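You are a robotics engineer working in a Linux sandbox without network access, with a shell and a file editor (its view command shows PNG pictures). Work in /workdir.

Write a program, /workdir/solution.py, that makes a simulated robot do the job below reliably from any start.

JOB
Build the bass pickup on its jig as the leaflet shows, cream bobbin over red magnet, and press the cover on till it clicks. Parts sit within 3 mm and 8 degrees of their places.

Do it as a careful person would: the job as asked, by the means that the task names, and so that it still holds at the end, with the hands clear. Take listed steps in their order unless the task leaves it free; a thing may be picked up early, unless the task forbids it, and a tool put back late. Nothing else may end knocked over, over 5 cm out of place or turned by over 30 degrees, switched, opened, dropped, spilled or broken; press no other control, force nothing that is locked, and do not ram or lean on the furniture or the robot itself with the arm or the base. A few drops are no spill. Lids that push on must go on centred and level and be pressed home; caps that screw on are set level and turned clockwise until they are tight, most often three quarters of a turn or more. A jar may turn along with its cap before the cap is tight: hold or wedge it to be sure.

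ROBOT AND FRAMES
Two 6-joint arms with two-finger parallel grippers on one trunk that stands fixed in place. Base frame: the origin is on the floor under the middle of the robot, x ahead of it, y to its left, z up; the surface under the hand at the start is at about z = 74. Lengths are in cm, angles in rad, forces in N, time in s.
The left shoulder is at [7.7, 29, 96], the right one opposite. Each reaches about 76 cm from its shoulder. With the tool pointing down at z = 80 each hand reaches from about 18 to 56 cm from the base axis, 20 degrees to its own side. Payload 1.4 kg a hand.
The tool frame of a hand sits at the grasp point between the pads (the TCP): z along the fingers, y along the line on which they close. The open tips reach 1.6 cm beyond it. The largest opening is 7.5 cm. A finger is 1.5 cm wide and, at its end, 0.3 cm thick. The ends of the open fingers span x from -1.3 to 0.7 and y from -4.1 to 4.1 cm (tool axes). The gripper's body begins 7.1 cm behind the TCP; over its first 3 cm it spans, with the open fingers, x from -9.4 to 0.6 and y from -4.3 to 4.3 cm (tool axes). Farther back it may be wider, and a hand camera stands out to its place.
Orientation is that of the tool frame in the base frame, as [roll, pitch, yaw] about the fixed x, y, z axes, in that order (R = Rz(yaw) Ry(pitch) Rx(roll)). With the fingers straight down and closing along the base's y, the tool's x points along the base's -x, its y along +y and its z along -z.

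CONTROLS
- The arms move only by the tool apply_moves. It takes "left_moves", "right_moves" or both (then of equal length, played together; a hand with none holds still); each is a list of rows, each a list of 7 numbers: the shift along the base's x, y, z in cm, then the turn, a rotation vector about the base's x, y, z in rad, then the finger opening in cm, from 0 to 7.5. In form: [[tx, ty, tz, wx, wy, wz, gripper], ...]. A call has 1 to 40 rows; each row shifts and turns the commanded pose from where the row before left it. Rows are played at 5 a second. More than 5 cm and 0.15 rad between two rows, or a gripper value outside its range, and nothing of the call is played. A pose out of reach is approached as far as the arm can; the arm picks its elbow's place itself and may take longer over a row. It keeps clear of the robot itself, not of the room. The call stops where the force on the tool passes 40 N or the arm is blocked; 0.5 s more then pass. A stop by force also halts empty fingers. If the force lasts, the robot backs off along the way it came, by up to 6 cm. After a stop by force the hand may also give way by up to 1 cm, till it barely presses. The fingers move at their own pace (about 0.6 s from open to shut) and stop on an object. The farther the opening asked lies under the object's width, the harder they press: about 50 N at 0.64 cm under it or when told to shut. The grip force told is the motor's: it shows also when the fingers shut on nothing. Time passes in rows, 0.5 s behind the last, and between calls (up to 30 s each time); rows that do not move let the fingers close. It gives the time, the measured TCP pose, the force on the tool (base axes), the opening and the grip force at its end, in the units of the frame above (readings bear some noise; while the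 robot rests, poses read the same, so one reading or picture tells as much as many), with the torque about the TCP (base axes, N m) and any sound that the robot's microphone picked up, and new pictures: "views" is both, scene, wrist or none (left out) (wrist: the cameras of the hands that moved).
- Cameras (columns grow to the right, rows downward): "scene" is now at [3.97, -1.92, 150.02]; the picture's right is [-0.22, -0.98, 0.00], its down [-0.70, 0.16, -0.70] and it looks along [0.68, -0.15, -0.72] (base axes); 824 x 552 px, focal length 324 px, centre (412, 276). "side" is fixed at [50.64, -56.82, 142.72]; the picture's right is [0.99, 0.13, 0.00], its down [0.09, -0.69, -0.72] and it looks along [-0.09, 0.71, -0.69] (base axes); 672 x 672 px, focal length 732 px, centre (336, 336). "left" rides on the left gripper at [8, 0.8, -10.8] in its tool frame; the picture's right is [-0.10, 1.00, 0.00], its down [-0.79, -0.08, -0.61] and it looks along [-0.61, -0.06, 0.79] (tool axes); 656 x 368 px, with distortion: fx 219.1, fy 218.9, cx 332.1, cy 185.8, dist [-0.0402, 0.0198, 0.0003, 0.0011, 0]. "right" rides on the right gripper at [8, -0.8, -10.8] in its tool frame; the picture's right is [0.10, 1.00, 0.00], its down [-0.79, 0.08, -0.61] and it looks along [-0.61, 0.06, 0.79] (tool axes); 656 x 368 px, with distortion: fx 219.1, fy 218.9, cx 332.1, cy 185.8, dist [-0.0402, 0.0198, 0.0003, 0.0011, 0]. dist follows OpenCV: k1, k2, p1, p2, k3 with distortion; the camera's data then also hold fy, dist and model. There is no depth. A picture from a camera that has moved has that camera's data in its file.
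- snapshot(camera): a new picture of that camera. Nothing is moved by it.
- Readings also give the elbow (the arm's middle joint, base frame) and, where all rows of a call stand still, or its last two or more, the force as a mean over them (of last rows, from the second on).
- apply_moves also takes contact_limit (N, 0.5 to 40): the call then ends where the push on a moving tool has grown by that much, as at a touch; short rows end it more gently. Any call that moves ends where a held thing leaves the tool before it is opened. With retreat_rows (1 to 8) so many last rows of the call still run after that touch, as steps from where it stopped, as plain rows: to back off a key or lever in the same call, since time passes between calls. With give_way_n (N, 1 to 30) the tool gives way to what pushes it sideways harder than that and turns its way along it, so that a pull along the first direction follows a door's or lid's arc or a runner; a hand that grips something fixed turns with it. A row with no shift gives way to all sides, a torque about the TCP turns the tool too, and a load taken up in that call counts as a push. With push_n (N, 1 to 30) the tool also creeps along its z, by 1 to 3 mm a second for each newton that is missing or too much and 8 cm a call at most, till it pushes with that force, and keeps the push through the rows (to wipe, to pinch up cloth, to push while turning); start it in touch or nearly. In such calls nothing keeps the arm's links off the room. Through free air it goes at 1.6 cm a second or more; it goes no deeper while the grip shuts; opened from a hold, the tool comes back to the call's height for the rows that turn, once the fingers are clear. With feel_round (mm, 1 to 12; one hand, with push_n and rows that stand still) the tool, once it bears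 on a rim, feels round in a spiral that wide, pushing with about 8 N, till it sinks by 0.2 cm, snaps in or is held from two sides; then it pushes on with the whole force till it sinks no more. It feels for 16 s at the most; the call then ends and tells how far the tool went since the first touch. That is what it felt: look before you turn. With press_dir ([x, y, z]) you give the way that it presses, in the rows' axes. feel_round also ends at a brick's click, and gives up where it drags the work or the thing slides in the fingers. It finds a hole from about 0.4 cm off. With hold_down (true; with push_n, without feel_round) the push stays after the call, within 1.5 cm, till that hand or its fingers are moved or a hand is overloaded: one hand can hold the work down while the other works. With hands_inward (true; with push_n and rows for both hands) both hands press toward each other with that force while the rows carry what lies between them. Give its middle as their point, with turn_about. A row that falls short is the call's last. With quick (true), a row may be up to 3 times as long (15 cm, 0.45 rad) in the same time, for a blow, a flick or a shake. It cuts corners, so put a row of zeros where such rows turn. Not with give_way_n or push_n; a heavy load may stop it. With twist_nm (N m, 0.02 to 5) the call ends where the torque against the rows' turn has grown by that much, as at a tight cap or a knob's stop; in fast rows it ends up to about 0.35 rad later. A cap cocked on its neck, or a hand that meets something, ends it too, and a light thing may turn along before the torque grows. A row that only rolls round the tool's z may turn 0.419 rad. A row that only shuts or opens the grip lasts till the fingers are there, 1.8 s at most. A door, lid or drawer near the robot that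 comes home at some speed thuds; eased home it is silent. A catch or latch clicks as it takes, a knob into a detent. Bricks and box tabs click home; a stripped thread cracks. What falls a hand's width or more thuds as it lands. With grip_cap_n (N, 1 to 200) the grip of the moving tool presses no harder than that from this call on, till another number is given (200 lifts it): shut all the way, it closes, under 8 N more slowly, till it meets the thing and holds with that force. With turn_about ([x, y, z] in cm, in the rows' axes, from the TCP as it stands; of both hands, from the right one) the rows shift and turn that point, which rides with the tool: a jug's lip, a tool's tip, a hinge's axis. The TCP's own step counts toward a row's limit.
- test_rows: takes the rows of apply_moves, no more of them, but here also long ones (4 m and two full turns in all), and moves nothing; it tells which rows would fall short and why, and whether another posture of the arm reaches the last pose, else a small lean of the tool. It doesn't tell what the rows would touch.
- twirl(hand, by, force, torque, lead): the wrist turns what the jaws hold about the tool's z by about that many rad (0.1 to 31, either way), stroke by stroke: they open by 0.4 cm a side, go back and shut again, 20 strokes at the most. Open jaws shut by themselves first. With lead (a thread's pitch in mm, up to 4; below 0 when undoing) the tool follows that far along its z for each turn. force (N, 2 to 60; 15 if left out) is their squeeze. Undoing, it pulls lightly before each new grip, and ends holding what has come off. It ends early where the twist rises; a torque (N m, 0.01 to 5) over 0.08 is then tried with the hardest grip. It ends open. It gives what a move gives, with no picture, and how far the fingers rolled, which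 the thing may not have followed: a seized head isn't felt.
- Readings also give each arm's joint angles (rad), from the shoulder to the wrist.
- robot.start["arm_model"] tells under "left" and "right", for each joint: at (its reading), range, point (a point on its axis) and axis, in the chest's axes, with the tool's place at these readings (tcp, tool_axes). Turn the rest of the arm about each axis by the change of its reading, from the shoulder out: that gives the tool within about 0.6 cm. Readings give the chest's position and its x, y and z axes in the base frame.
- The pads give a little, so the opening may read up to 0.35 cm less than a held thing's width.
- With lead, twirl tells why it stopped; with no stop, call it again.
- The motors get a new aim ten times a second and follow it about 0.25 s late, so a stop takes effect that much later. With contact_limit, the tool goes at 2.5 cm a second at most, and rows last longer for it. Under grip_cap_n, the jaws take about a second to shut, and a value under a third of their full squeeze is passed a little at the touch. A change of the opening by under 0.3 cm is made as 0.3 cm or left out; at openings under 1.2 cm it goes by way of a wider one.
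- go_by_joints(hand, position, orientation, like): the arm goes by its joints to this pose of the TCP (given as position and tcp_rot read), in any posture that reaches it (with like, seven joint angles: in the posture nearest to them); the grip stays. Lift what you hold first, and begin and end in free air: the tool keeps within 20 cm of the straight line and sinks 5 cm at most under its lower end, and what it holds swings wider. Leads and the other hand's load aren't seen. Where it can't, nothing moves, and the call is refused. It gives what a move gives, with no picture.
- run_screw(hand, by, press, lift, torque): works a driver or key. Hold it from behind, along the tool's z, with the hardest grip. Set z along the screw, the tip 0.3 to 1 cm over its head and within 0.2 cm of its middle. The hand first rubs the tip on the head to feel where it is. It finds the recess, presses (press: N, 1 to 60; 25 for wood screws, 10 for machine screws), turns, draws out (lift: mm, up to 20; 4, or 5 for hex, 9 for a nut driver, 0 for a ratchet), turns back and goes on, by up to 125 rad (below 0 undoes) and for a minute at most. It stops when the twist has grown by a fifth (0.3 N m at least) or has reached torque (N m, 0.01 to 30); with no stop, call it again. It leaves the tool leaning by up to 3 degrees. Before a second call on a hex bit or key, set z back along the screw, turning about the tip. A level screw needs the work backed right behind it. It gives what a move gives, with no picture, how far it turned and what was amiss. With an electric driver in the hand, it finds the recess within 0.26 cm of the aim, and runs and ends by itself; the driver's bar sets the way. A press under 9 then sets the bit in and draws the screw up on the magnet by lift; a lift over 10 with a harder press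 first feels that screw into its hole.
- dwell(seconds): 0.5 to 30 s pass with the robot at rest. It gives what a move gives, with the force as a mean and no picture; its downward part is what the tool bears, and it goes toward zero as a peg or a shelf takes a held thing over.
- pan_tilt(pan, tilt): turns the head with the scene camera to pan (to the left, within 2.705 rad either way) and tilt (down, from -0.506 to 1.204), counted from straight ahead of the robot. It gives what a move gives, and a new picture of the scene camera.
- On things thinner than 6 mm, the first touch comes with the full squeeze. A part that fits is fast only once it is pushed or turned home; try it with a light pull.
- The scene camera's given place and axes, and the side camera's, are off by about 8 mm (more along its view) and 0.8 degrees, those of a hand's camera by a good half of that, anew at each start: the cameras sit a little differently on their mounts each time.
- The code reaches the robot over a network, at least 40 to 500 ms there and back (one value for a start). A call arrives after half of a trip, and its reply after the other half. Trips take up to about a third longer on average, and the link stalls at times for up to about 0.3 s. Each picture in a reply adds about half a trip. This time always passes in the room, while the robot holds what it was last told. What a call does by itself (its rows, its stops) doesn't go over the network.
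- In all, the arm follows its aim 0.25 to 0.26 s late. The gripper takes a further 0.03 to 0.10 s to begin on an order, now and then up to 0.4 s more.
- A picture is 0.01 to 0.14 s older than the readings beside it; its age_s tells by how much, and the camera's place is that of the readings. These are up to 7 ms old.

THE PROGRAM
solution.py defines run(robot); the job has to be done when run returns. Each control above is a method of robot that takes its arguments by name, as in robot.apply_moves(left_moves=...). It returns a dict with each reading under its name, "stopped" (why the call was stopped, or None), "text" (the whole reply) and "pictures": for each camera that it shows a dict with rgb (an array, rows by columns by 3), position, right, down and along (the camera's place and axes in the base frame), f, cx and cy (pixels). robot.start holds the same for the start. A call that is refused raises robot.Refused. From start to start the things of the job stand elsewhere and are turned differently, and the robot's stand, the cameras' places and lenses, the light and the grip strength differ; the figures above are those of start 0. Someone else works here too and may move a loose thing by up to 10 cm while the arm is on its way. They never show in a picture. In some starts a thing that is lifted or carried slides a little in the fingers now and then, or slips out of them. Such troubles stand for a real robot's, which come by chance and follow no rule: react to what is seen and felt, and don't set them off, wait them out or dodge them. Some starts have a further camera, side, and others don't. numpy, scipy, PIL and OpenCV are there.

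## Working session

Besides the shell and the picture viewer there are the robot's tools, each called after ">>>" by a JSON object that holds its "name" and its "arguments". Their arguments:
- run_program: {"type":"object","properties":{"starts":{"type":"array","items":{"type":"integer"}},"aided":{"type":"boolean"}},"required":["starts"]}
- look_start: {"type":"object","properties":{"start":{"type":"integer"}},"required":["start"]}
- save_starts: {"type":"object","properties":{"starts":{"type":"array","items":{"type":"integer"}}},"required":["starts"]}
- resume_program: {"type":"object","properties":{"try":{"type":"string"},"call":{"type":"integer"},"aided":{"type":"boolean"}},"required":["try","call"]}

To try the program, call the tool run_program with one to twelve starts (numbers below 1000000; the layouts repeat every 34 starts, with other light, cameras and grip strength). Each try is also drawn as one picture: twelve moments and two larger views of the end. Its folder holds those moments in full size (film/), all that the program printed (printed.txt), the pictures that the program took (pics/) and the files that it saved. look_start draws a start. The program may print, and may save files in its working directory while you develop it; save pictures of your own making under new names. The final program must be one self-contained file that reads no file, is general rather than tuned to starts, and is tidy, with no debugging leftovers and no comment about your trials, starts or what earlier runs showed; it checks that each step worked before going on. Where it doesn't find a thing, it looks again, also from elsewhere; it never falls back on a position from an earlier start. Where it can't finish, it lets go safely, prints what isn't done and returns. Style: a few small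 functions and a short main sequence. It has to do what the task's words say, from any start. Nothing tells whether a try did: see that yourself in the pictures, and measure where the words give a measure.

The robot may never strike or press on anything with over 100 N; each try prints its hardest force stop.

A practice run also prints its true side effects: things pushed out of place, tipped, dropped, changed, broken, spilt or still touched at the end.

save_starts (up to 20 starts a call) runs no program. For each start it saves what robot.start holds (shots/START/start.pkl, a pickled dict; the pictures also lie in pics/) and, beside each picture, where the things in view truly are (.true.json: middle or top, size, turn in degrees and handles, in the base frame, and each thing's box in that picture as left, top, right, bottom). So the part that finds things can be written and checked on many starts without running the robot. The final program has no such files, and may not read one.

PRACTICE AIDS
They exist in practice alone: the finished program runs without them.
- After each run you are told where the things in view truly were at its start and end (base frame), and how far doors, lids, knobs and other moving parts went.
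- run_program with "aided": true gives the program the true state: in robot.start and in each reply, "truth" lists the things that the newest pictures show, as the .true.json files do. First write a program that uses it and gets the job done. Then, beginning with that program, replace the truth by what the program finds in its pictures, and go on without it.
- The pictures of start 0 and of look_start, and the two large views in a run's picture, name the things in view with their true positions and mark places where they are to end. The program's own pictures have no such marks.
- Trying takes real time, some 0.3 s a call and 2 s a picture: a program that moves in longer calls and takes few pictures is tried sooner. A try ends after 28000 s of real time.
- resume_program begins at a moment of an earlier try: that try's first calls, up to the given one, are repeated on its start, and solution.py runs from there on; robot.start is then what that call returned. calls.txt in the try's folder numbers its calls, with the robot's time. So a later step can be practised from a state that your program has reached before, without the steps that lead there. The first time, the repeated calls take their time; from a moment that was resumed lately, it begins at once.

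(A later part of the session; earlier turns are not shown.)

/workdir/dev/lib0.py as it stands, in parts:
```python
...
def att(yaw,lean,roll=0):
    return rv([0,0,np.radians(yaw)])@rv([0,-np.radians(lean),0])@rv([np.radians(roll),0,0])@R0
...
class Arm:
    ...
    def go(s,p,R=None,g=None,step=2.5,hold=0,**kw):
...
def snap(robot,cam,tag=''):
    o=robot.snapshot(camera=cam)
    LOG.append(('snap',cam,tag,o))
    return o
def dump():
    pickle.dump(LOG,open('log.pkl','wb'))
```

```bash
cd /workdir; cat > mont.py <<'E'
import cv2,sys,glob,numpy as np,os
# mont.py out cols scale [x0,y0,x1,y1|-] files...
out,cols,sc,crop=sys.argv[1],int(sys.argv[2]),float(sys.argv[3]),sys.argv[4]
ims=[]
for f in sys.argv[5:]:
    im=cv2.imread(f)
    if crop!='-':
        x0,y0,x1,y1=map(int,crop.split(','));im=im[y0:y1,x0:x1]
    im=cv2.resize(im,None,fx=sc,fy=sc,interpolation=cv2.INTER_CUBIC if sc>1 else cv2.INTER_AREA)
    cv2.putText(im,os.path.basename(f)[:-4],(3,14),0,.5,(0,255,0),1)
    ims.append(im)
h=max(i.shape[0] for i in ims);w=max(i.shape[1] for i in ims)
ims=[cv2.copyMakeBorder(i,0,h-i.shape[0],0,w-i.shape[1],0) for i in ims]
while len(ims)%cols: ims.append(np.zeros_like(ims[0]))
cv2.imwrite(out,np.vstack([np.hstack(ims[i:i+cols]) for i in range(0,len(ims),cols)]))
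E
P=runs/004_start1/pics; python3 mont.py m0.png 3 1 - $P/0{04,06,08,11,13,15,18,20,22}_left.png; python3 mont.py m1.png 3 1 - $P/0{26,29,31,38,43,48,51,54}_left.png $P/041_right.png
```

```text
(no output)
```

View /workdir/m0.png

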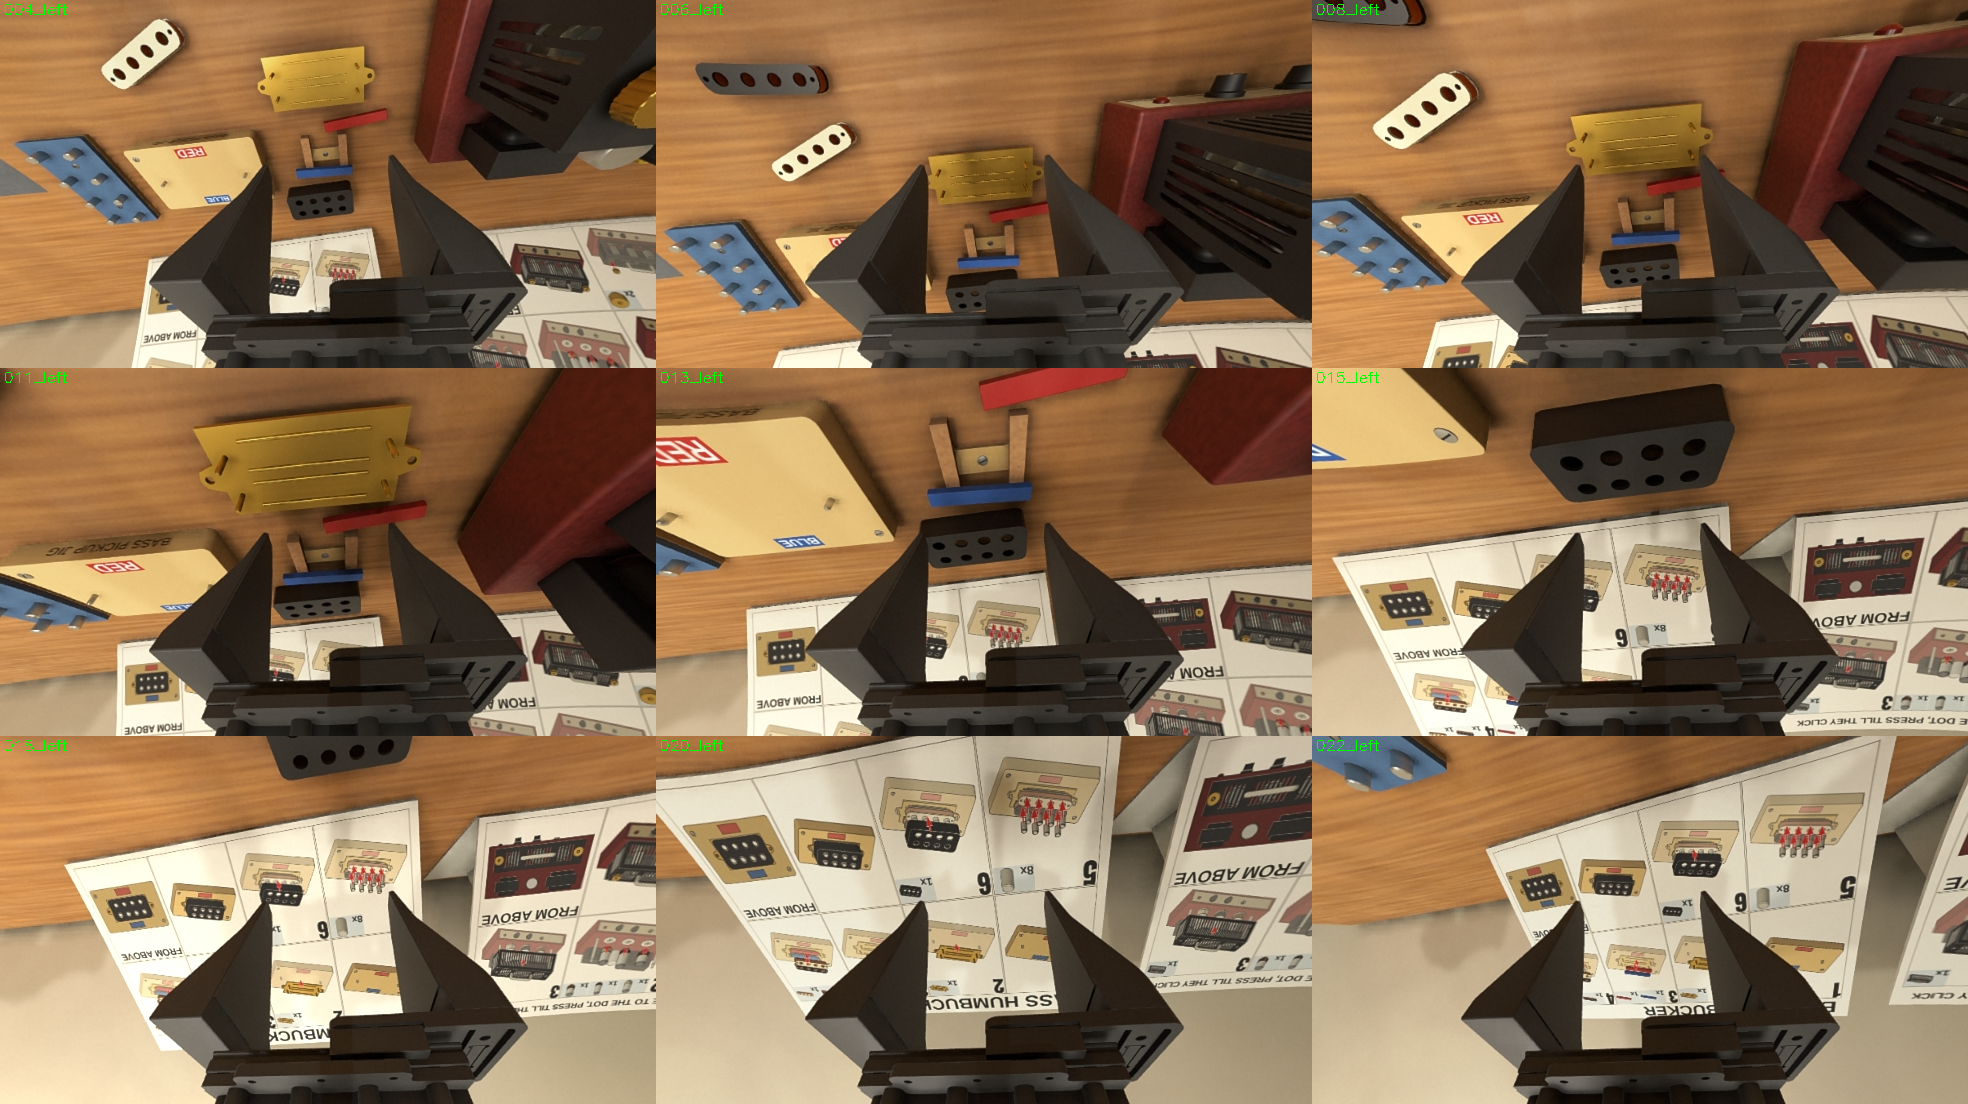

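View /workdir/m1.png

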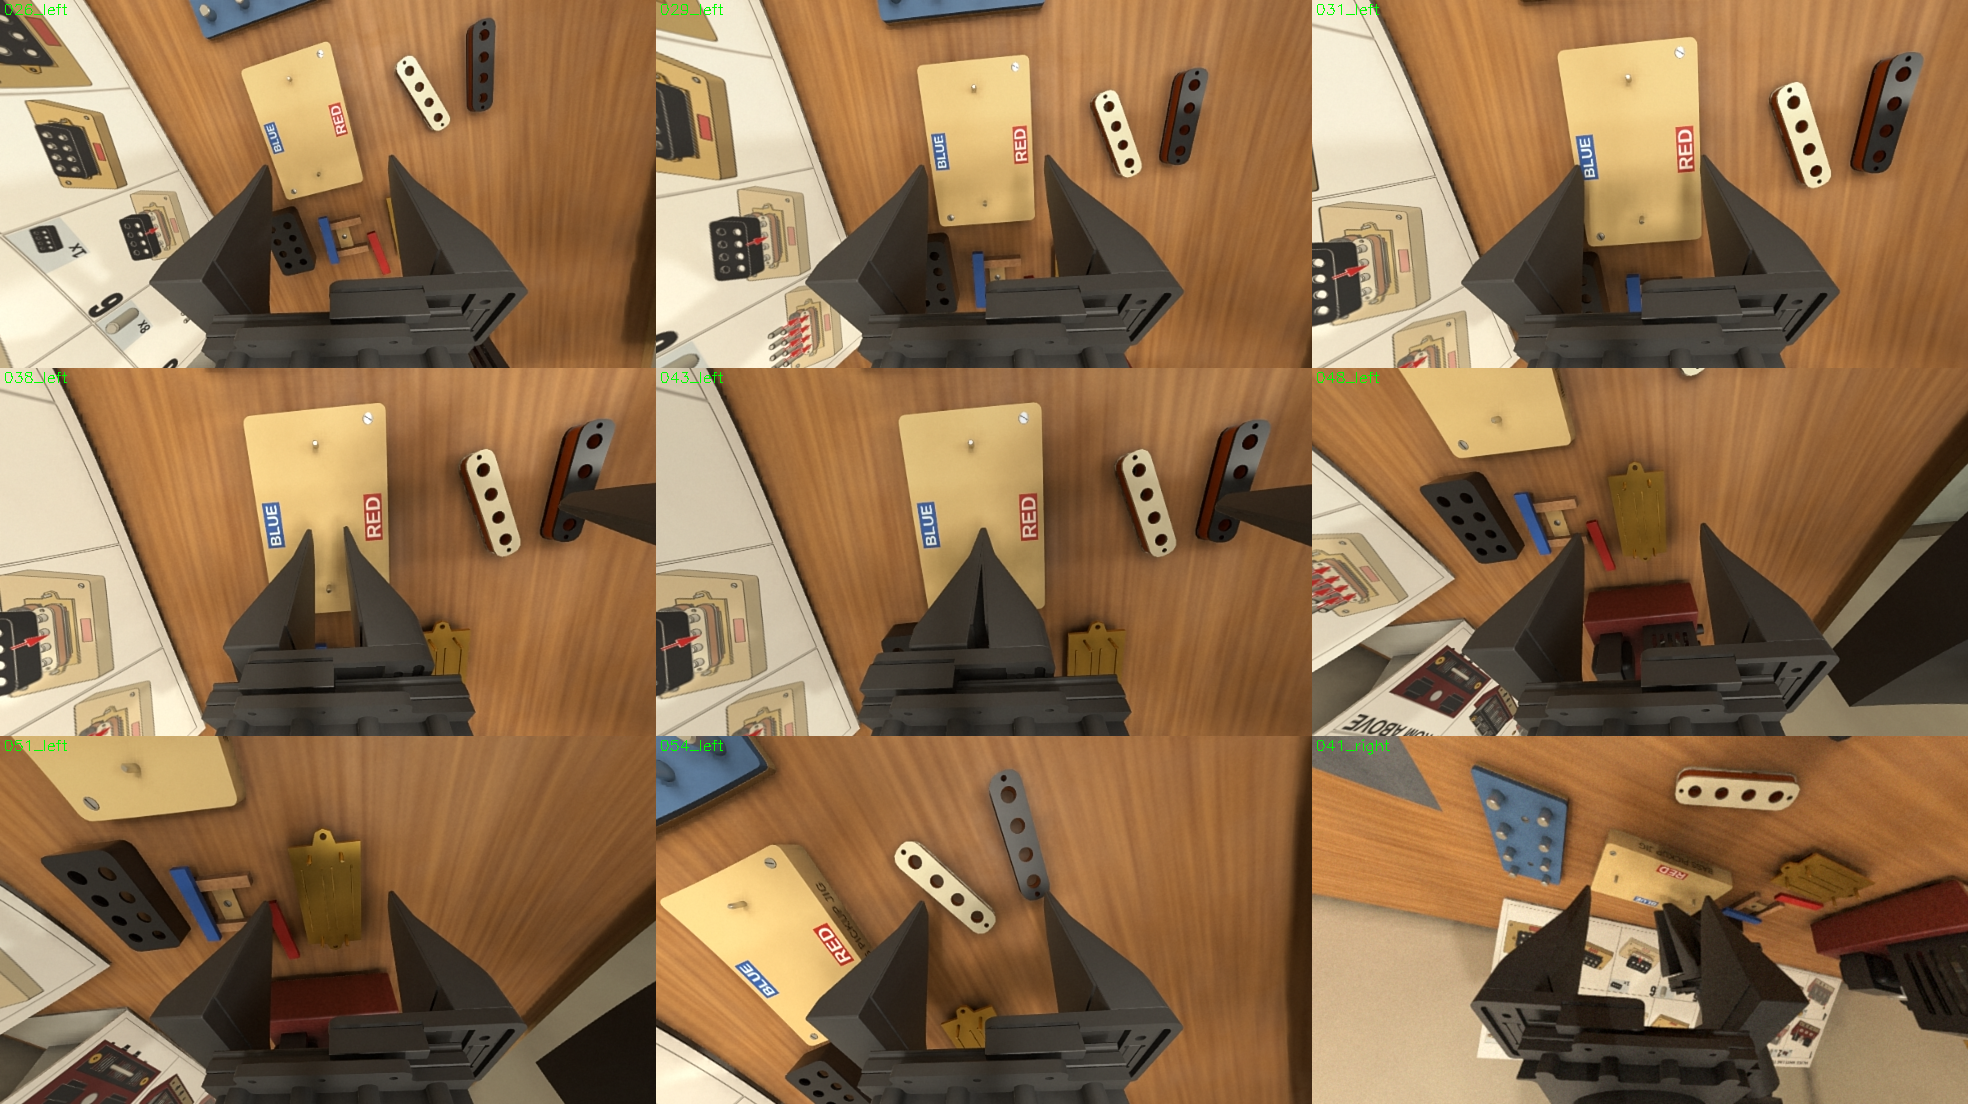

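```bash
cd /workdir; P=runs/004_start1/pics; python3 mont.py m0.png 2 1 - $P/032_side.png $P/055_side.png; python3 mont.py m1.png 1 4 180,20,450,240 $P/011_left.png
```

```text
(no output)
```

View /workdir/m0.png

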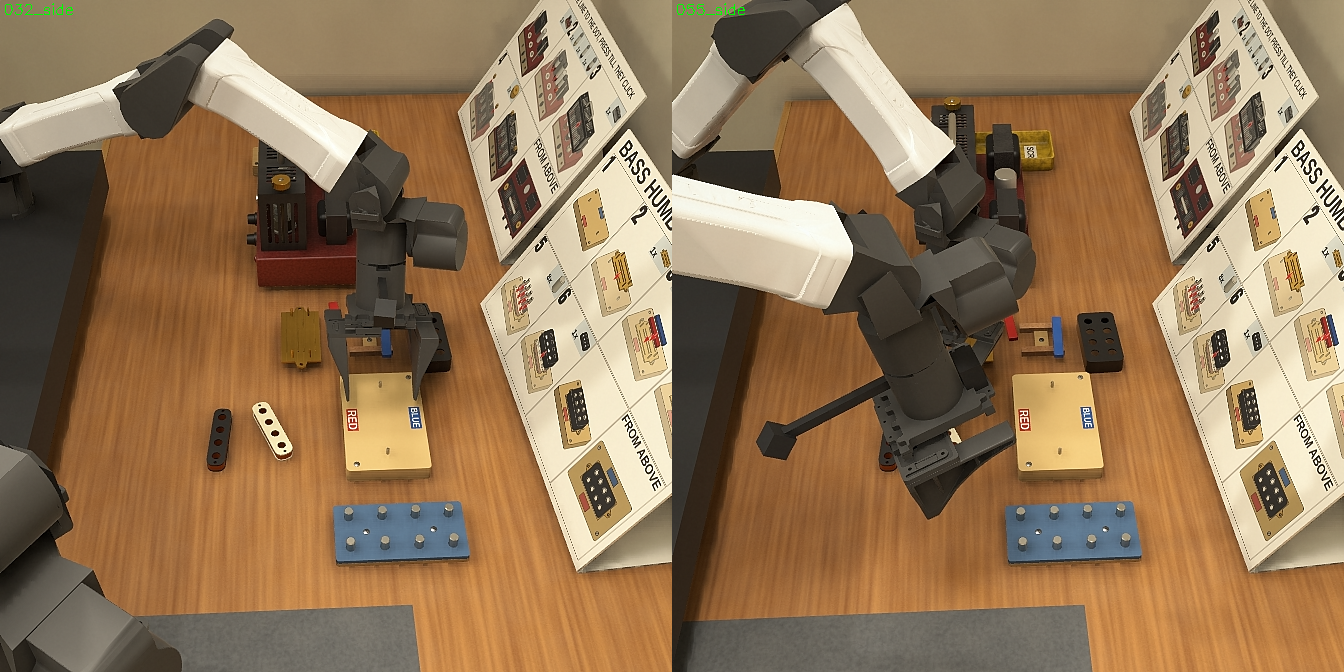

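View /workdir/m1.png

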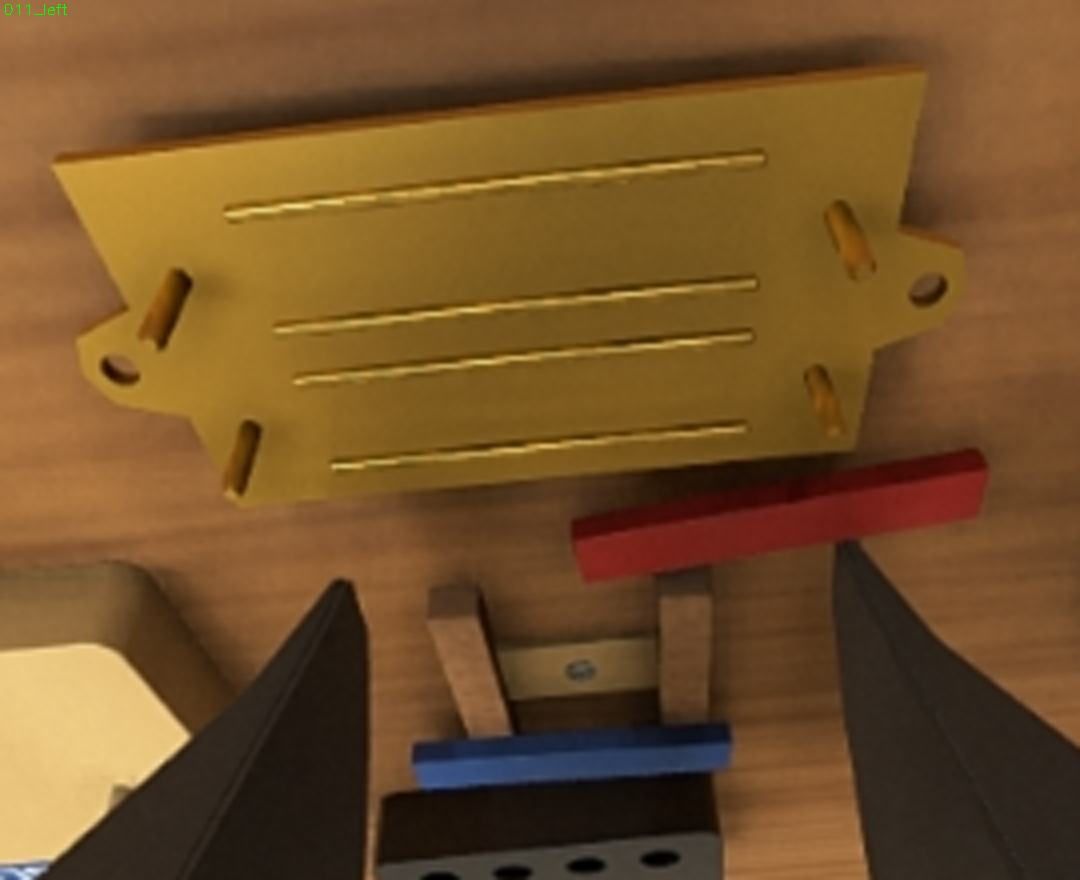

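```bash
cd /workdir; cat > dev/e2.py <<'E'
def run(robot):
    L,R=Arm(robot,'left'),Arm(robot,'right')
    def v(p,a,up=0):
        L.go(p,a,hold=2); snap(robot,'left')
    L.go([32,20,102],att(0,10))
    L.go([48,12,88],att(0,30))
    v([51,14,79.5],att(0,40))      # plate close
    v([48,12,78.5],att(15,45))
    L.go([48,6,86],att(0,40))
    v([45,-1,78],att(0,40))     # bobbin
    L.go([50,0,86],att(0,40))
    v([56,0,80],att(0,40))     # jig
    v([60,3,81],att(-10,45))
    L.go([58,12,86],att(0,45))
    v([65,12,78.5],att(0,45))     # cover
    v([59,14,78.5],att(0,45))     # rest
    L.go([50,10,88],att(0,20))
    L.go([50,2,88],att(85,-25))
    v([53,0,79.5],att(90,-25))
    v([53,4,80],att(90,-15))
    v([56,12,82],att(90,-15))
    v([45,10,82],att(90,-15))
    v([44,8,79],att(90,-25))
    v([39,2,78],att(70,-25))
    L.go([40,10,90],att(0,20))
    # right hand poses for the left camera
    L.go([36,2,88],att(-90,20))
    R.go([36,-20,90],att(0,0))
    R.go([37,-8,86],att(0,0),g=0,hold=3); snap(robot,'left')
    R.go([37,-8,86],att(0,0),g=3,hold=3); snap(robot,'left')
    L.go([36,2,90],att(-90,50)); snap(robot,'left')
    R.go([37,-6,86],att(0,0),g=0,hold=3); snap(robot,'left')
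    R.go([37,-6,86],att(-80,0),g=2,hold=3); snap(robot,'left'); snap(robot,'right')
    L.go([34,16,92],att(-40,20))
    R.go([50,-16,86],att(0,20),g=7.5); snap(robot,'right')
    R.go([55,-16,79.5],att(0,40)); snap(robot,'right')
    R.go([50,-16,86],att(0,20),g=7.5)
    R.go([53,-16,82],att(-90,-25)); snap(robot,'right')
    R.go([53,0,80],att(-90,-25)); snap(robot,'right')
    dump()
E
cat dev/lib0.py dev/e2.py > solution.py
```

```text
(no output)
```

>>> {"name": "run_program", "arguments": {"starts": [1], "aided": true}}

```text
start 1: the program ran to its end; ended at 93 s after 57 calls; force stops 0; side effects: none; picture: runs/005_start1/film.png
truly, at the start (base frame, cm): brass base plate middle [44.0, 14.2, 76.0], turned -90.0 degrees; red bar magnet middle [48.9, 18.0, 74.3], turned -83.0 degrees; cream bobbin middle [40.3, -1.1, 74.6], turned -67.0 degrees; blue bar magnet middle [55.0, 13.8, 75.2], turned -92.0 degrees; black bobbin middle [34.2, -2.1, 74.6], turned -94.0 degrees; pole piece middle [48.6, -14.1, 75.5], turned -90.0 degrees; pole piece middle [48.6, -17.9, 75.5], turned -90.0 degrees; pole piece middle [52.2, -14.1, 75.5], turned -90.0 degrees; pole piece middle [52.2, -17.9, 75.5], turned -90.0 degrees; pole piece middle [55.8, -14.1, 75.5], turned -90.0 degrees; pole piece middle [55.8, -17.9, 75.5], turned -90.0 degrees; pole piece middle [59.4, -14.1, 75.5], turned -90.0 degrees; pole piece middle [59.4, -17.9, 75.5], turned -90.0 degrees; bass pickup cover middle [60.4, 12.7, 75.0], turned -88.0 degrees; thumb nut middle [42.1, 48.1, 89.7], turned -90.0 degrees; valve cage middle [42.1, 38.0, 86.0], turned -90.0 degrees
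truly, at the end (base frame, cm): brass base plate middle [44.0, 14.2, 76.0], turned -90.0 degrees; red bar magnet middle [48.9, 18.0, 74.3], turned -83.0 degrees; cream bobbin middle [40.3, -1.1, 74.6], turned -67.0 degrees; blue bar magnet middle [54.6, 13.7, 75.2], turned -82.0 degrees; black bobbin middle [34.2, -2.1, 74.6], turned -94.0 degrees; pole piece middle [48.6, -14.1, 75.5], turned -90.0 degrees; pole piece middle [48.6, -17.9, 75.5], turned -90.0 degrees; pole piece middle [52.2, -14.1, 75.5], turned -90.0 degrees; pole piece middle [52.2, -17.9, 75.5], turned -90.0 degrees; pole piece middle [55.8, -14.1, 75.5], turned -90.0 degrees; pole piece middle [55.8, -17.9, 75.5], turned -90.0 degrees; pole piece middle [59.4, -14.1, 75.5], turned -90.0 degrees; pole piece middle [59.4, -17.9, 75.5], turned -90.0 degrees; bass pickup cover middle [58.9, 14.8, 75.0], turned -74.0 degrees; thumb nut middle [42.1, 27.9, 89.7], turned -90.0 degrees; rectifier valve middle [42.1, 32.0, 82.6], turned -90.0 degrees
50. 10. 88.] err [-0.13  0.31 -0.96] [0.951 0.574 0.02 ] F [-1.3, 0.8, -1.7] open 7.5 0.1 None
left t 34.9 to [50.  2. 88.] err [-0.26  0.06 -0.93] [ 1.203  1.08  -0.246] F [5.0, -1.7, 0.2] open 7.5 0.1 None
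left t 36.9 to [53.   0.  79.5] err [-0.11  0.21  0.76] [-0.038  0.394 -0.368] F [-2.6, 1.6, 0.3] open 7.5 0.1 None
left t 39.1 to [53.  4. 80.] err [-0.57 -0.1  -1.24] [ 0.098  1.472 -0.004] F [1.4, 0.3, -1.8] open 7.5 0.0 None
left t 41.7 to [56. 12. 82.] err [ 0.28 -0.26  0.9 ] [ 0.101 -1.472  0.209] F [-4.1, 0.1, 0.1] open 7.5 0.0 None
left t 44.5 to [45. 10. 82.] err [-0.21  0.14 -0.43] [ 0.388  1.252 -0.228] F [2.1, 0.6, -1.0] open 7.5 0.0 None
left t 46.8 to [44.  8. 79.] err [0.33 0.01 0.88] [ 0.071 -0.966 -0.135] F [-0.4, 0.2, 1.6] open 7.5 0.2 None
left t 49.5 to [39.  2. 78.] err [0.32 0.   0.46] [ 0.065 -0.72   0.582] F [-1.8, 0.2, 0.4] open 7.5 0.1 None
left t 53.3 to [40. 10. 90.] err [-0.26  0.16 -0.43] [0.354 1.093 0.332] F [1.2, -0.7, 0.5] open 7.5 0.0 None
left t 57.0 to [36.  2. 88.] err [0.07 0.23 0.3 ] [-0.281 -0.839  0.606] F [-0.8, 0.9, 0.9] open 7.5 0.1 None
right t 60.4 to [ 36. -20.  90.] err [-0.71 -0.41  0.11] [0.031 0.917 0.32 ] F [-2.8, -1.5, -0.3] open 7.5 0.2 None
right t 62.5 to [37. -8. 86.] err [-0.58 -1.77  0.58] [ 0.265  0.515 -0.379] F [-1.5, -2.0, 1.1] open 0.0 46.4 None
right t 64.9 to [37. -8. 86.] err [-0.37 -1.7   0.54] [ 0.207  0.286 -0.321] F [-0.8, -1.7, 0.4] open 2.99 0.2 None
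left t 67.3 to [36.  2. 90.] err [-0.17  0.04 -0.4 ] [ 1.066  0.661 -0.181] F [2.2, -1.0, 1.1] open 7.5 0.0 None
right t 69.5 to [37. -6. 86.] err [-0.08 -1.22  0.44] [ 0.894 -0.571  0.21 ] F [-1.5, -1.4, -0.1] open 0.0 46.2 None
right t 73.9 to [37. -6. 86.] err [-2.81 -2.05 -0.55] [-2.355  5.19   6.741] F [-4.6, -3.4, -0.6] open 2.0 0.1 None
left t 77.7 to [34. 16. 92.] err [-0.27 -0.11 -0.51] [ 0.032  0.504 -0.708] F [-0.7, -0.1, -1.3] open 7.5 0.0 None
right t 81.0 to [ 50. -16.  86.] err [-0.76 -1.02  0.47] [-0.355  0.463 -0.334] F [-5.2, -1.0, -0.7] open 7.5 0.1 None
right t 83.2 to [ 55.  -16.   79.5] err [ 0.02 -0.73  1.03] [ 0.9   -0.286 -0.133] F [0.6, -0.1, 0.6] open 7.5 0.1 None
right t 85.4 to [ 50. -16.  86.] err [-0.36 -1.05 -0.7 ] [-0.953  0.571  0.382] F [-2.5, -1.0, -1.2] open 7.5 0.0 None
right t 89.3 to [ 53. -16.  82.] err [-0.25 -0.82  0.66] [-0.417 -0.45   0.493] F [-0.3, 0.4, -0.3] open 7.5 0.1 None
right t 92.1 to [53.  0. 80.] err [-0.51 -1.16  0.58] [0.382 0.394 0.197] F [-4.0, -1.7, 1.3] open 7.5 0.1 None
```

```bash
cd /workdir; P=runs/005_start1/pics; F=($(ls $P/*.png | grep -v 000_)); echo ${#F[@]}; python3 mont.py m0.png 3 1 - ${F[@]:0:12};  python3 mont.py m1.png 3 1 - ${F[@]:12:12}; head -14 runs/005_start1/printed.txt
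```

```text
23
left t 3.0 to [ 32.  20. 102.] err [-0.37  0.15  0.09] [-0.033  0.546 -0.097] F [-2.7, 0.7, -2.7] open 7.5 0.1 None
left t 5.9 to [48. 12. 88.] err [-0.41  0.28  0.1 ] [-0.179  0.378 -0.011] F [-2.6, 1.9, 0.3] open 7.5 0.0 None
left t 8.0 to [51.  14.  79.5] err [ 0.2  -0.52  0.79] [-0.9   -0.397 -0.269] F [-0.3, -0.8, 0.6] open 7.5 0.1 None
left t 10.4 to [48.  12.  78.5] err [ 0.47 -0.17  0.7 ] [-0.477 -0.641 -0.131] F [-0.1, -0.4, 1.3] open 7.5 0.1 None
left t 12.6 to [48.  6. 86.] err [-0.2   0.48 -1.19] [0.598 0.582 0.818] F [-1.3, 1.2, -1.2] open 7.5 0.0 None
left t 14.8 to [45. -1. 78.] err [-0.22  0.28  0.46] [ 0.16   0.408 -0.246] F [-1.1, 0.4, 1.1] open 7.5 0.1 None
left t 17.0 to [50.  0. 86.] err [-0.26  0.07 -1.08] [0.51  0.294 0.334] F [-1.0, 0.4, -1.9] open 7.5 0.1 None
left t 19.1 to [56.  0. 80.] err [-0.17 -0.05  0.74] [-0.198 -0.566  0.437] F [-2.8, 1.7, 0.5] open 7.5 0.0 None
left t 21.5 to [60.  3. 81.] err [-0.08 -0.01 -0.17] [0.317 0.259 0.492] F [2.0, -1.1, 0.2] open 7.5 0.0 None
left t 23.9 to [58. 12. 86.] err [ 0.   -0.52 -0.61] [ 0.231  0.479 -0.668] F [2.8, -1.6, -0.1] open 7.5 0.1 None
left t 26.2 to [65.  12.  78.5] err [ 0.13 -0.51  0.93] [-0.496 -1.298  0.263] F [-3.9, 0.2, 0.4] open 7.5 0.0 None
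left t 28.6 to [59.  14.  78.5] err [ 1.04 -0.66  0.82] [-0.788 -2.621  0.326] F [3.9, -1.7, 0.2] open 7.5 0.0 None
left t 31.2 to [50. 10. 88.] err [-0.13  0.31 -0.96] [0.951 0.574 0.02 ] F [-1.3, 0.8, -1.7] open 7.5 0.1 None
left t 34.9 to [50.  2. 88.] err [-0.26  0.06 -0.93] [ 1.203  1.08  -0.246] F [5.0, -1.7, 0.2] open 7.5 0.1 None
```

View /workdir/m0.png

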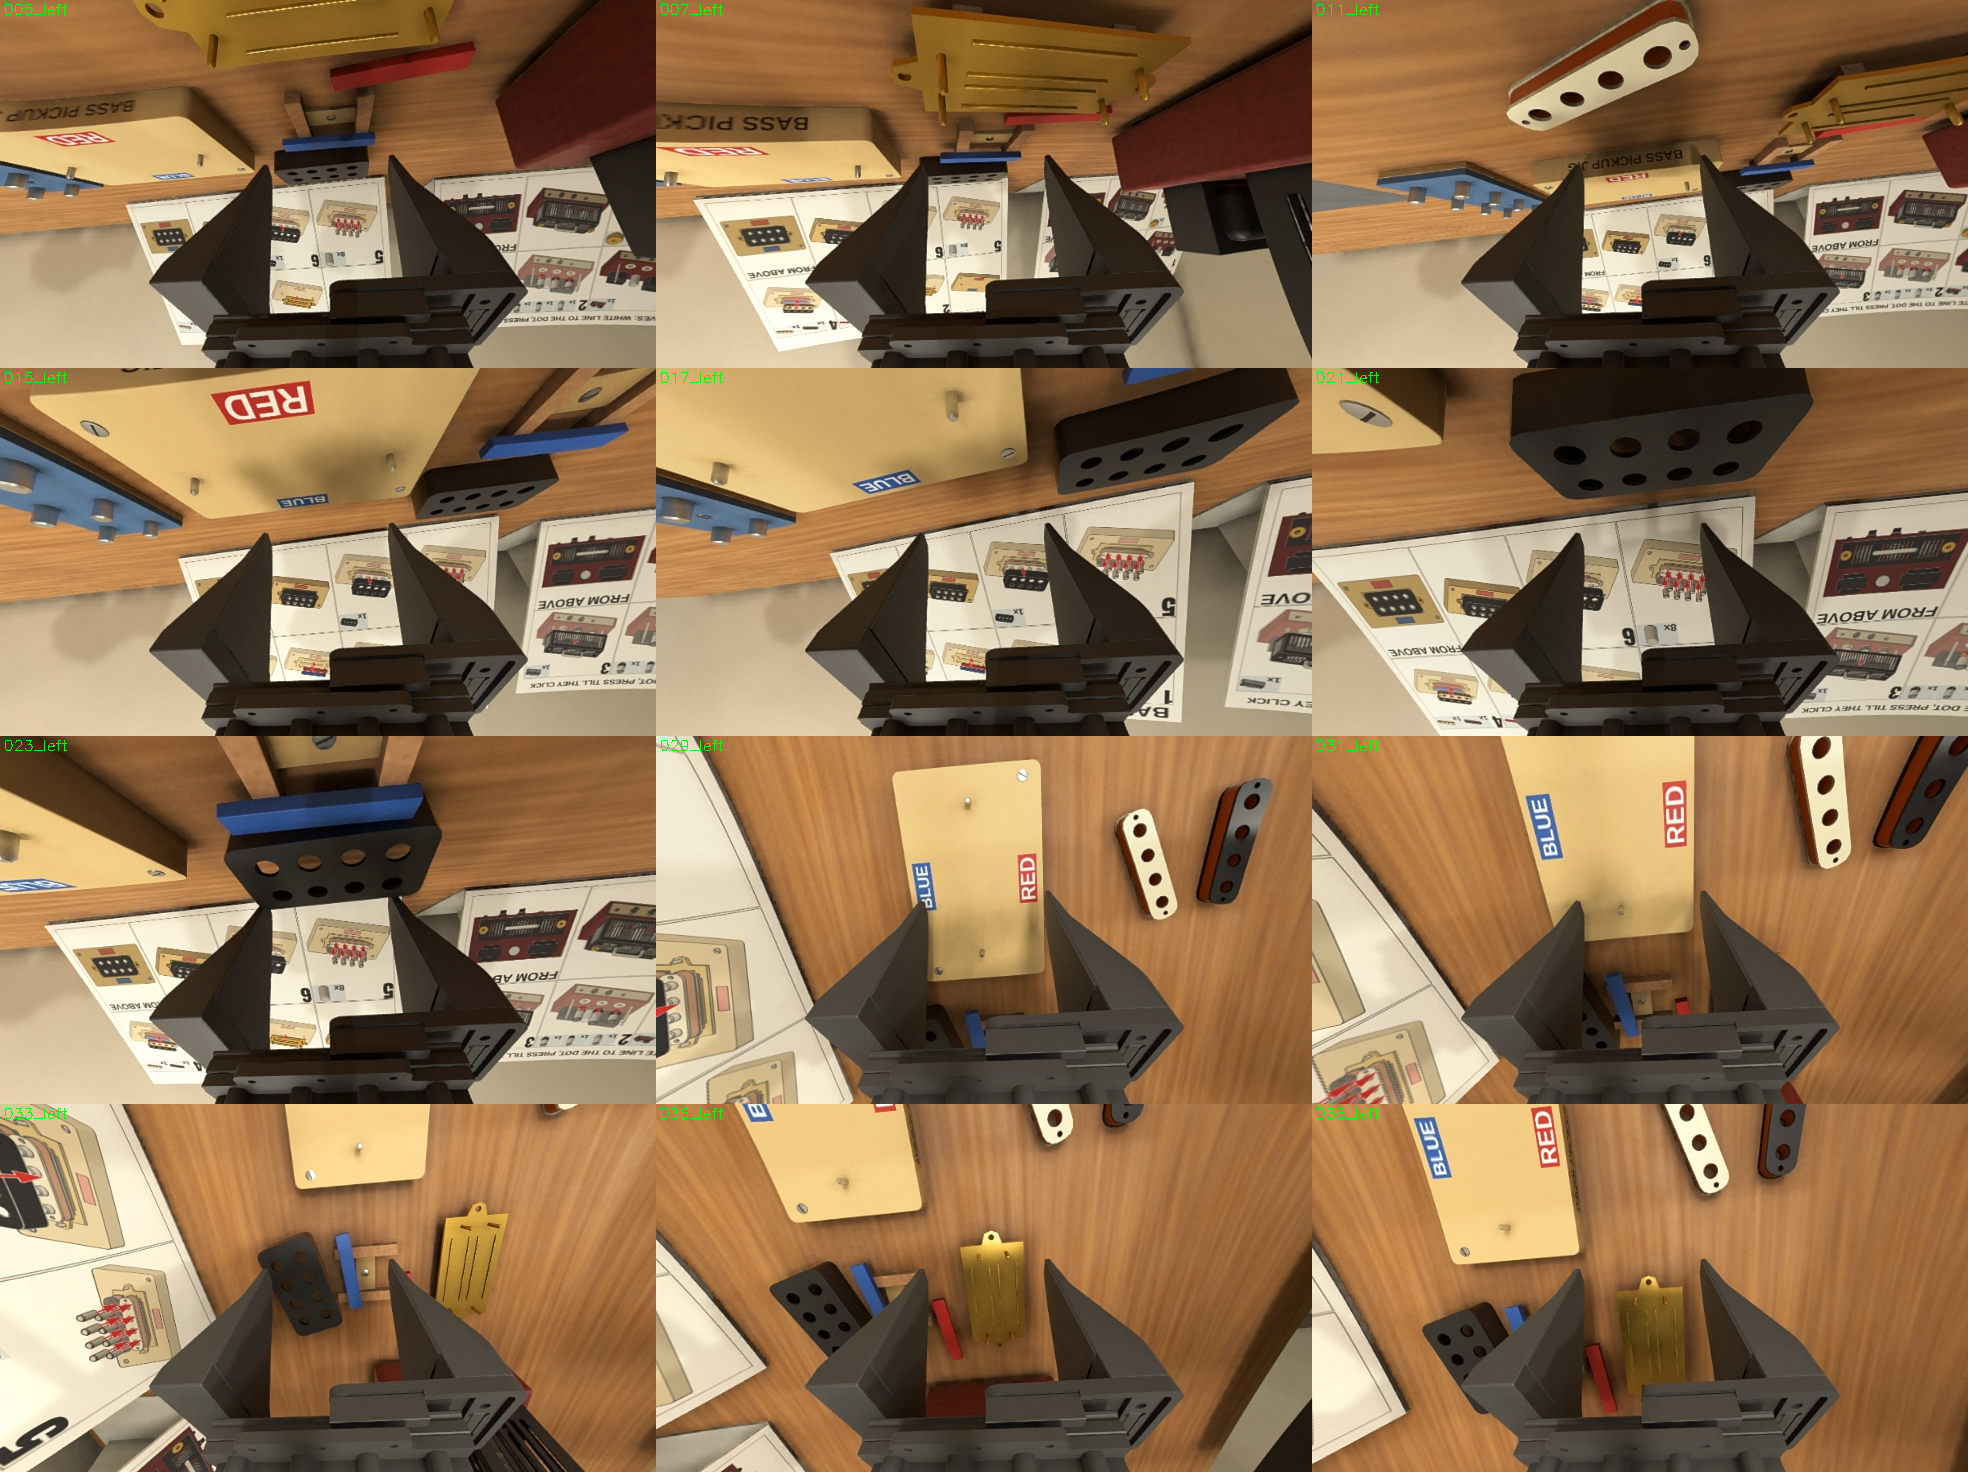

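View /workdir/m1.png

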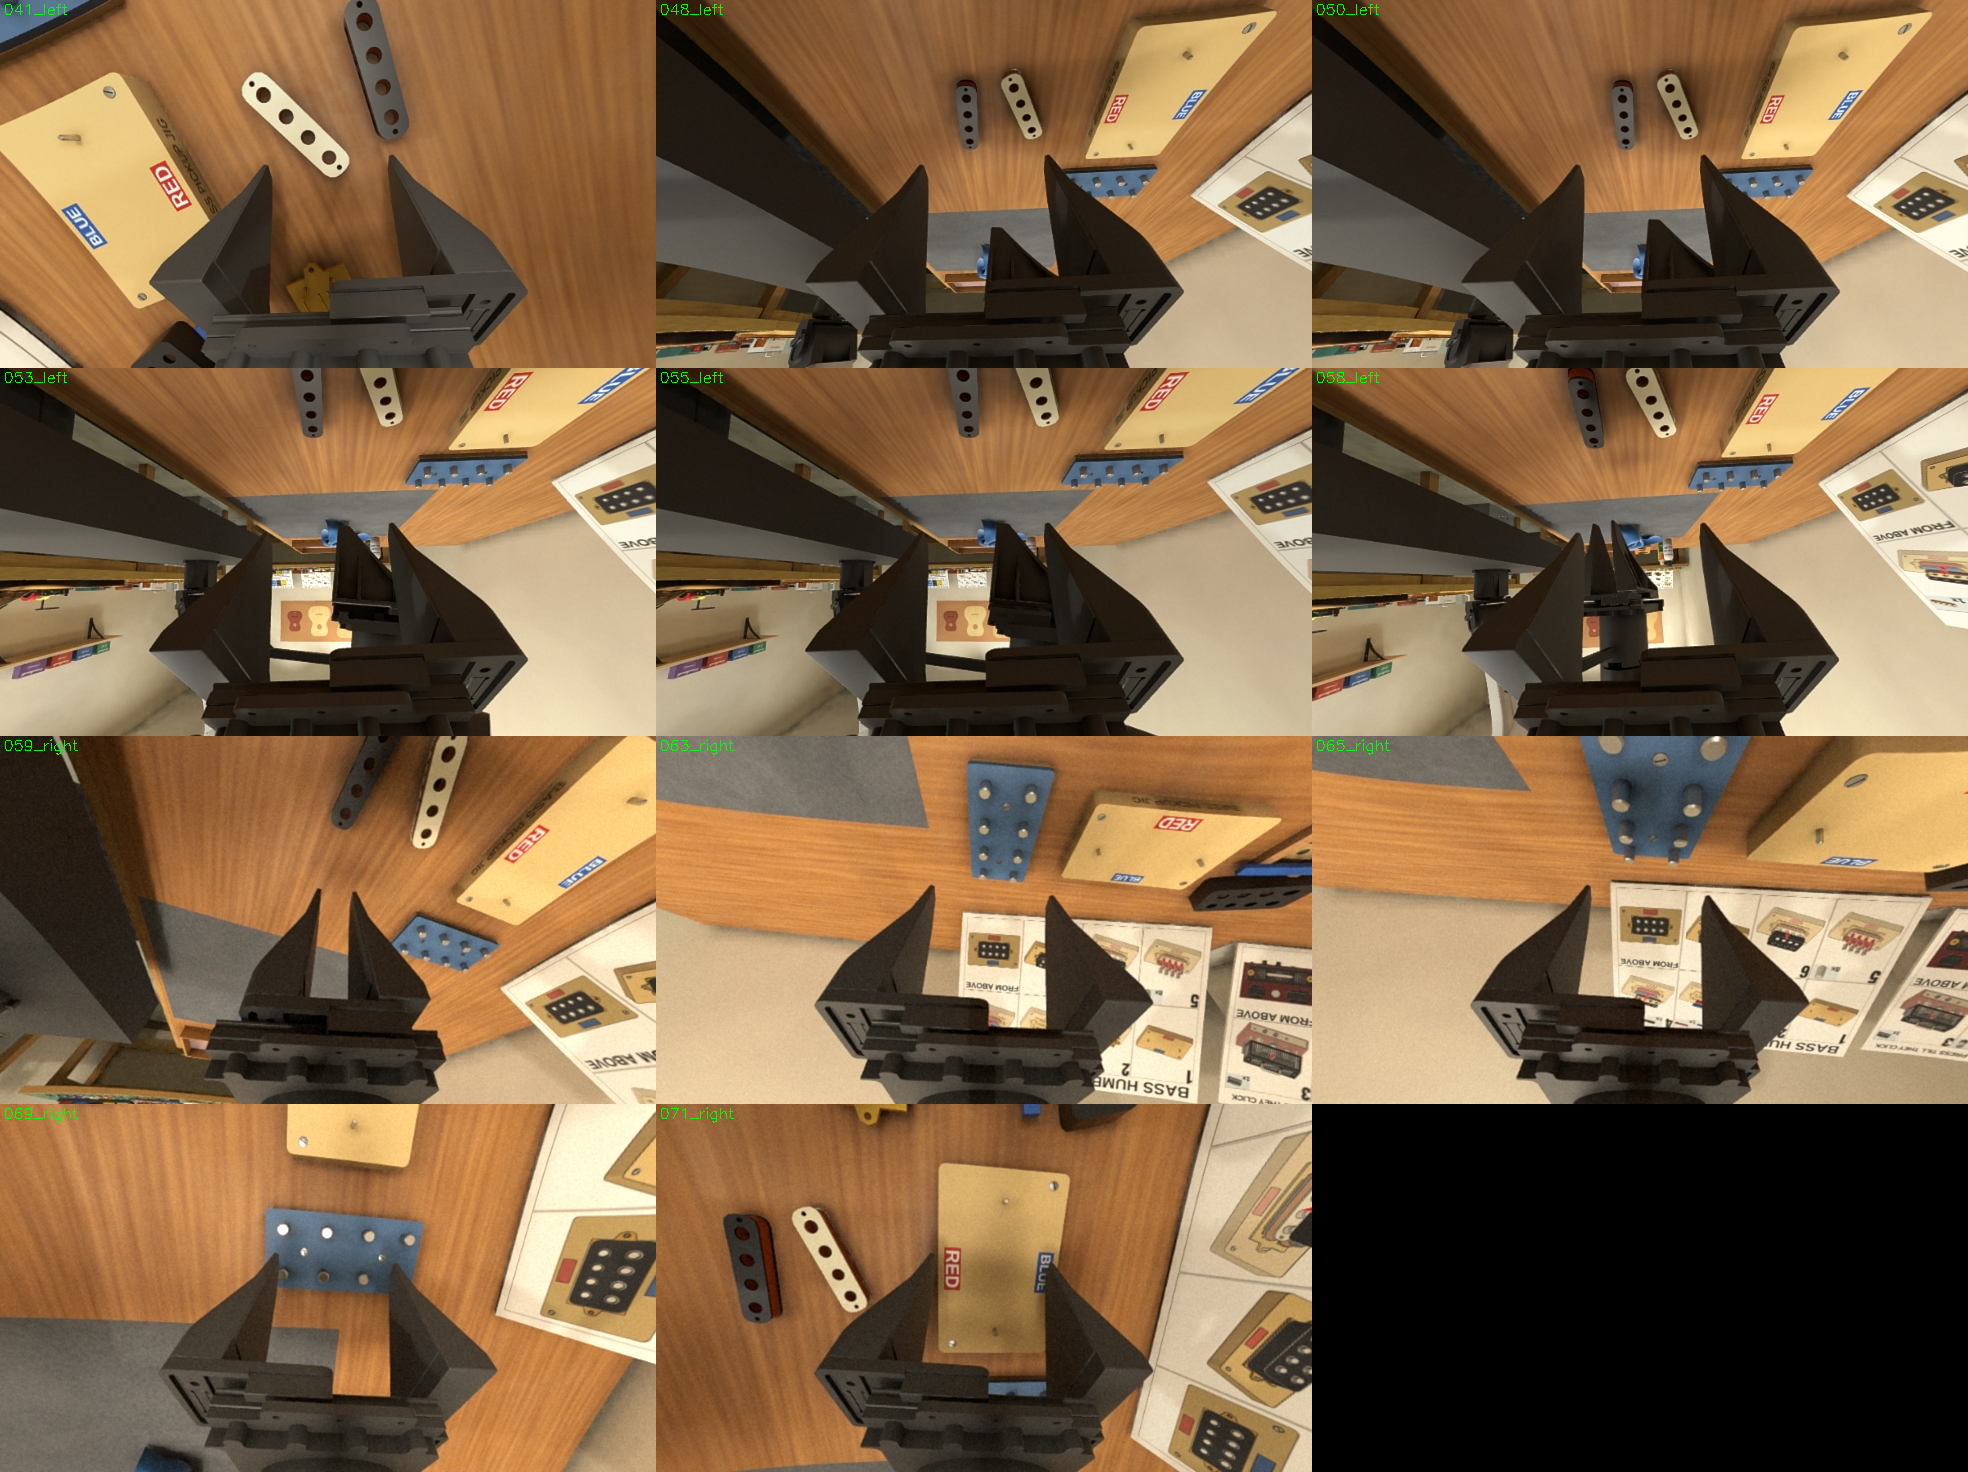

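```bash
cd /workdir; cat > t2.py <<'E'
import numpy as np,pickle
from scipy.optimize import least_squares
from scipy.spatial.transform import Rotation as Rot
np.set_printoptions(precision=2,suppress=True)
c=pickle.load(open('shots/1/start.pkl','rb'))['pictures']['side']
R=np.array([c['right'],c['down'],c['along']]).T;t=c['position']
px=lambda p:(np.array(p,float)+.5)/4-.5+[190,280]
def un(p,z,x):
    d=Rot.from_rotvec(x[3:]).as_matrix()@R@np.r_[(px(p)-[c['cx'],c['cy']])/c['f'],1];o=t+x[:3]
    return o+d*(z-o[2])/d[2]
kn=[((634,920),(48.6,-14.1,76.4)),((769,917),(52.2,-14.1,76.4)),((902,912),(55.8,-14.1,76.4)),((1036,908),(59.4,-14.1,76.4)),((643,1043),(48.6,-17.9,76.4)),((1057,1026),(59.4,-17.9,76.4)),
((442,226),(44,14.2,75.4)),((328,590),(40.3,-1.1,75.2)),((116,624),(34.2,-2.1,75.2)),((948,225),(60.4,12.7,76.1)),((783,222),(55,13.8,75.5)),((588,159),(48.9,18,74.6))]
x=least_squares(lambda x:np.r_[np.concatenate([(un(p,w[2],x)-w)[:2] for p,w in kn]),x[:3]*.05,x[3:]*3],np.zeros(6));print(x.x,x.fun);x=x.x
for n,z,ps in [('jig',75.8,[(600,380),(908,368),(967,750),(625,765)]),('jigb',74,[(630,803),(960,790)]),('pins',75.8,[(762,430),(791,697)]),('red',75.8,[(625,517),(671,515),(676,602),(629,604)]),('blue',75.8,[(871,508),(918,507),(929,593),(882,595)]),('screw',75.8,[(873,389),(667,736)]),('tray',75.2,[(573,905),(1083,884),(1120,1103),(585,1125)]),('trayb',74,[(585,1143),(1115,1122)]),
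('plate',75.4,[(363,129),(519,124),(524,325),(365,330),(439,108),(446,347),(439,116),(445,336),(406,143),(474,141),(410,308),(479,306),(417,127),(461,125)]),('rest',74.9,[(628,173),(630,193),(637,266),(639,287),(806,283)]),('cream',75.2,[(278,500),(291,522),(315,567),(340,612),(366,660),(379,684)]),('cover',76.1,[(904,163),(971,160),(932,290),(1000,286)])]:
    print(n,*[un(p,z,x)[:2] for p in ps])
E
python3 t2.py; P=runs/005_start1/pics;  python3 mont.py m1.png 1 3 180,0,560,150 $P/007_left.png $P/011_left.png  $P/017_left.png
```

```text
[ 0.55 -0.83  0.8  -0.   -0.01  0.  ] [-0.01  0.04  0.01 -0.02 -0.02 -0.01 -0.   -0.04 -0.   -0.03  0.03  0.01
  0.01 -0.06  0.04  0.05 -0.03  0.01 -0.12  0.07  0.06 -0.04  0.04  0.02
  0.03 -0.04  0.04 -0.   -0.02  0.01]
jig [48.75  6.61] [58.33  6.72] [58.31 -8.26] [48.67 -8.37]
jigb [48.84 -8.32] [58.25 -8.27]
pins [53.58  4.28] [53.53 -6.14]
red [49.2   0.91] [50.57  0.93] [50.5  -2.47] [49.12 -2.48]
blue [56.57  0.96] [57.98  0.94] [57.91 -2.44] [56.53 -2.46]
screw [57.14  5.87] [49.92 -7.39]
tray [ 47.02 -12.63] [ 61.02 -12.54] [ 60.97 -19.51] [ 47.02 -19.55]
trayb [ 47.03 -19.33] [ 61.   -19.31]
plate [41.47 18.93] [46.68 18.97] [46.5  9.5] [41.49  9.49] [44.03 19.88] [44.02  8.63] [44.02 19.48] [44.    9.12] [42.9  18.18] [45.15 18.19] [42.92 10.41] [45.1  10.41] [43.27 18.96] [44.74 19.  ]
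rest [50.22 16.95] [50.23 15.98] [50.25 12.53] [50.26 11.56] [55.63 11.52]
cream [38.83  2.58] [39.23  1.67] [39.95 -0.14] [40.69 -1.91] [41.44 -3.76] [41.81 -4.67]
cover [59.19 15.77] [61.4  15.82] [59.42  9.82] [61.59  9.91]
```

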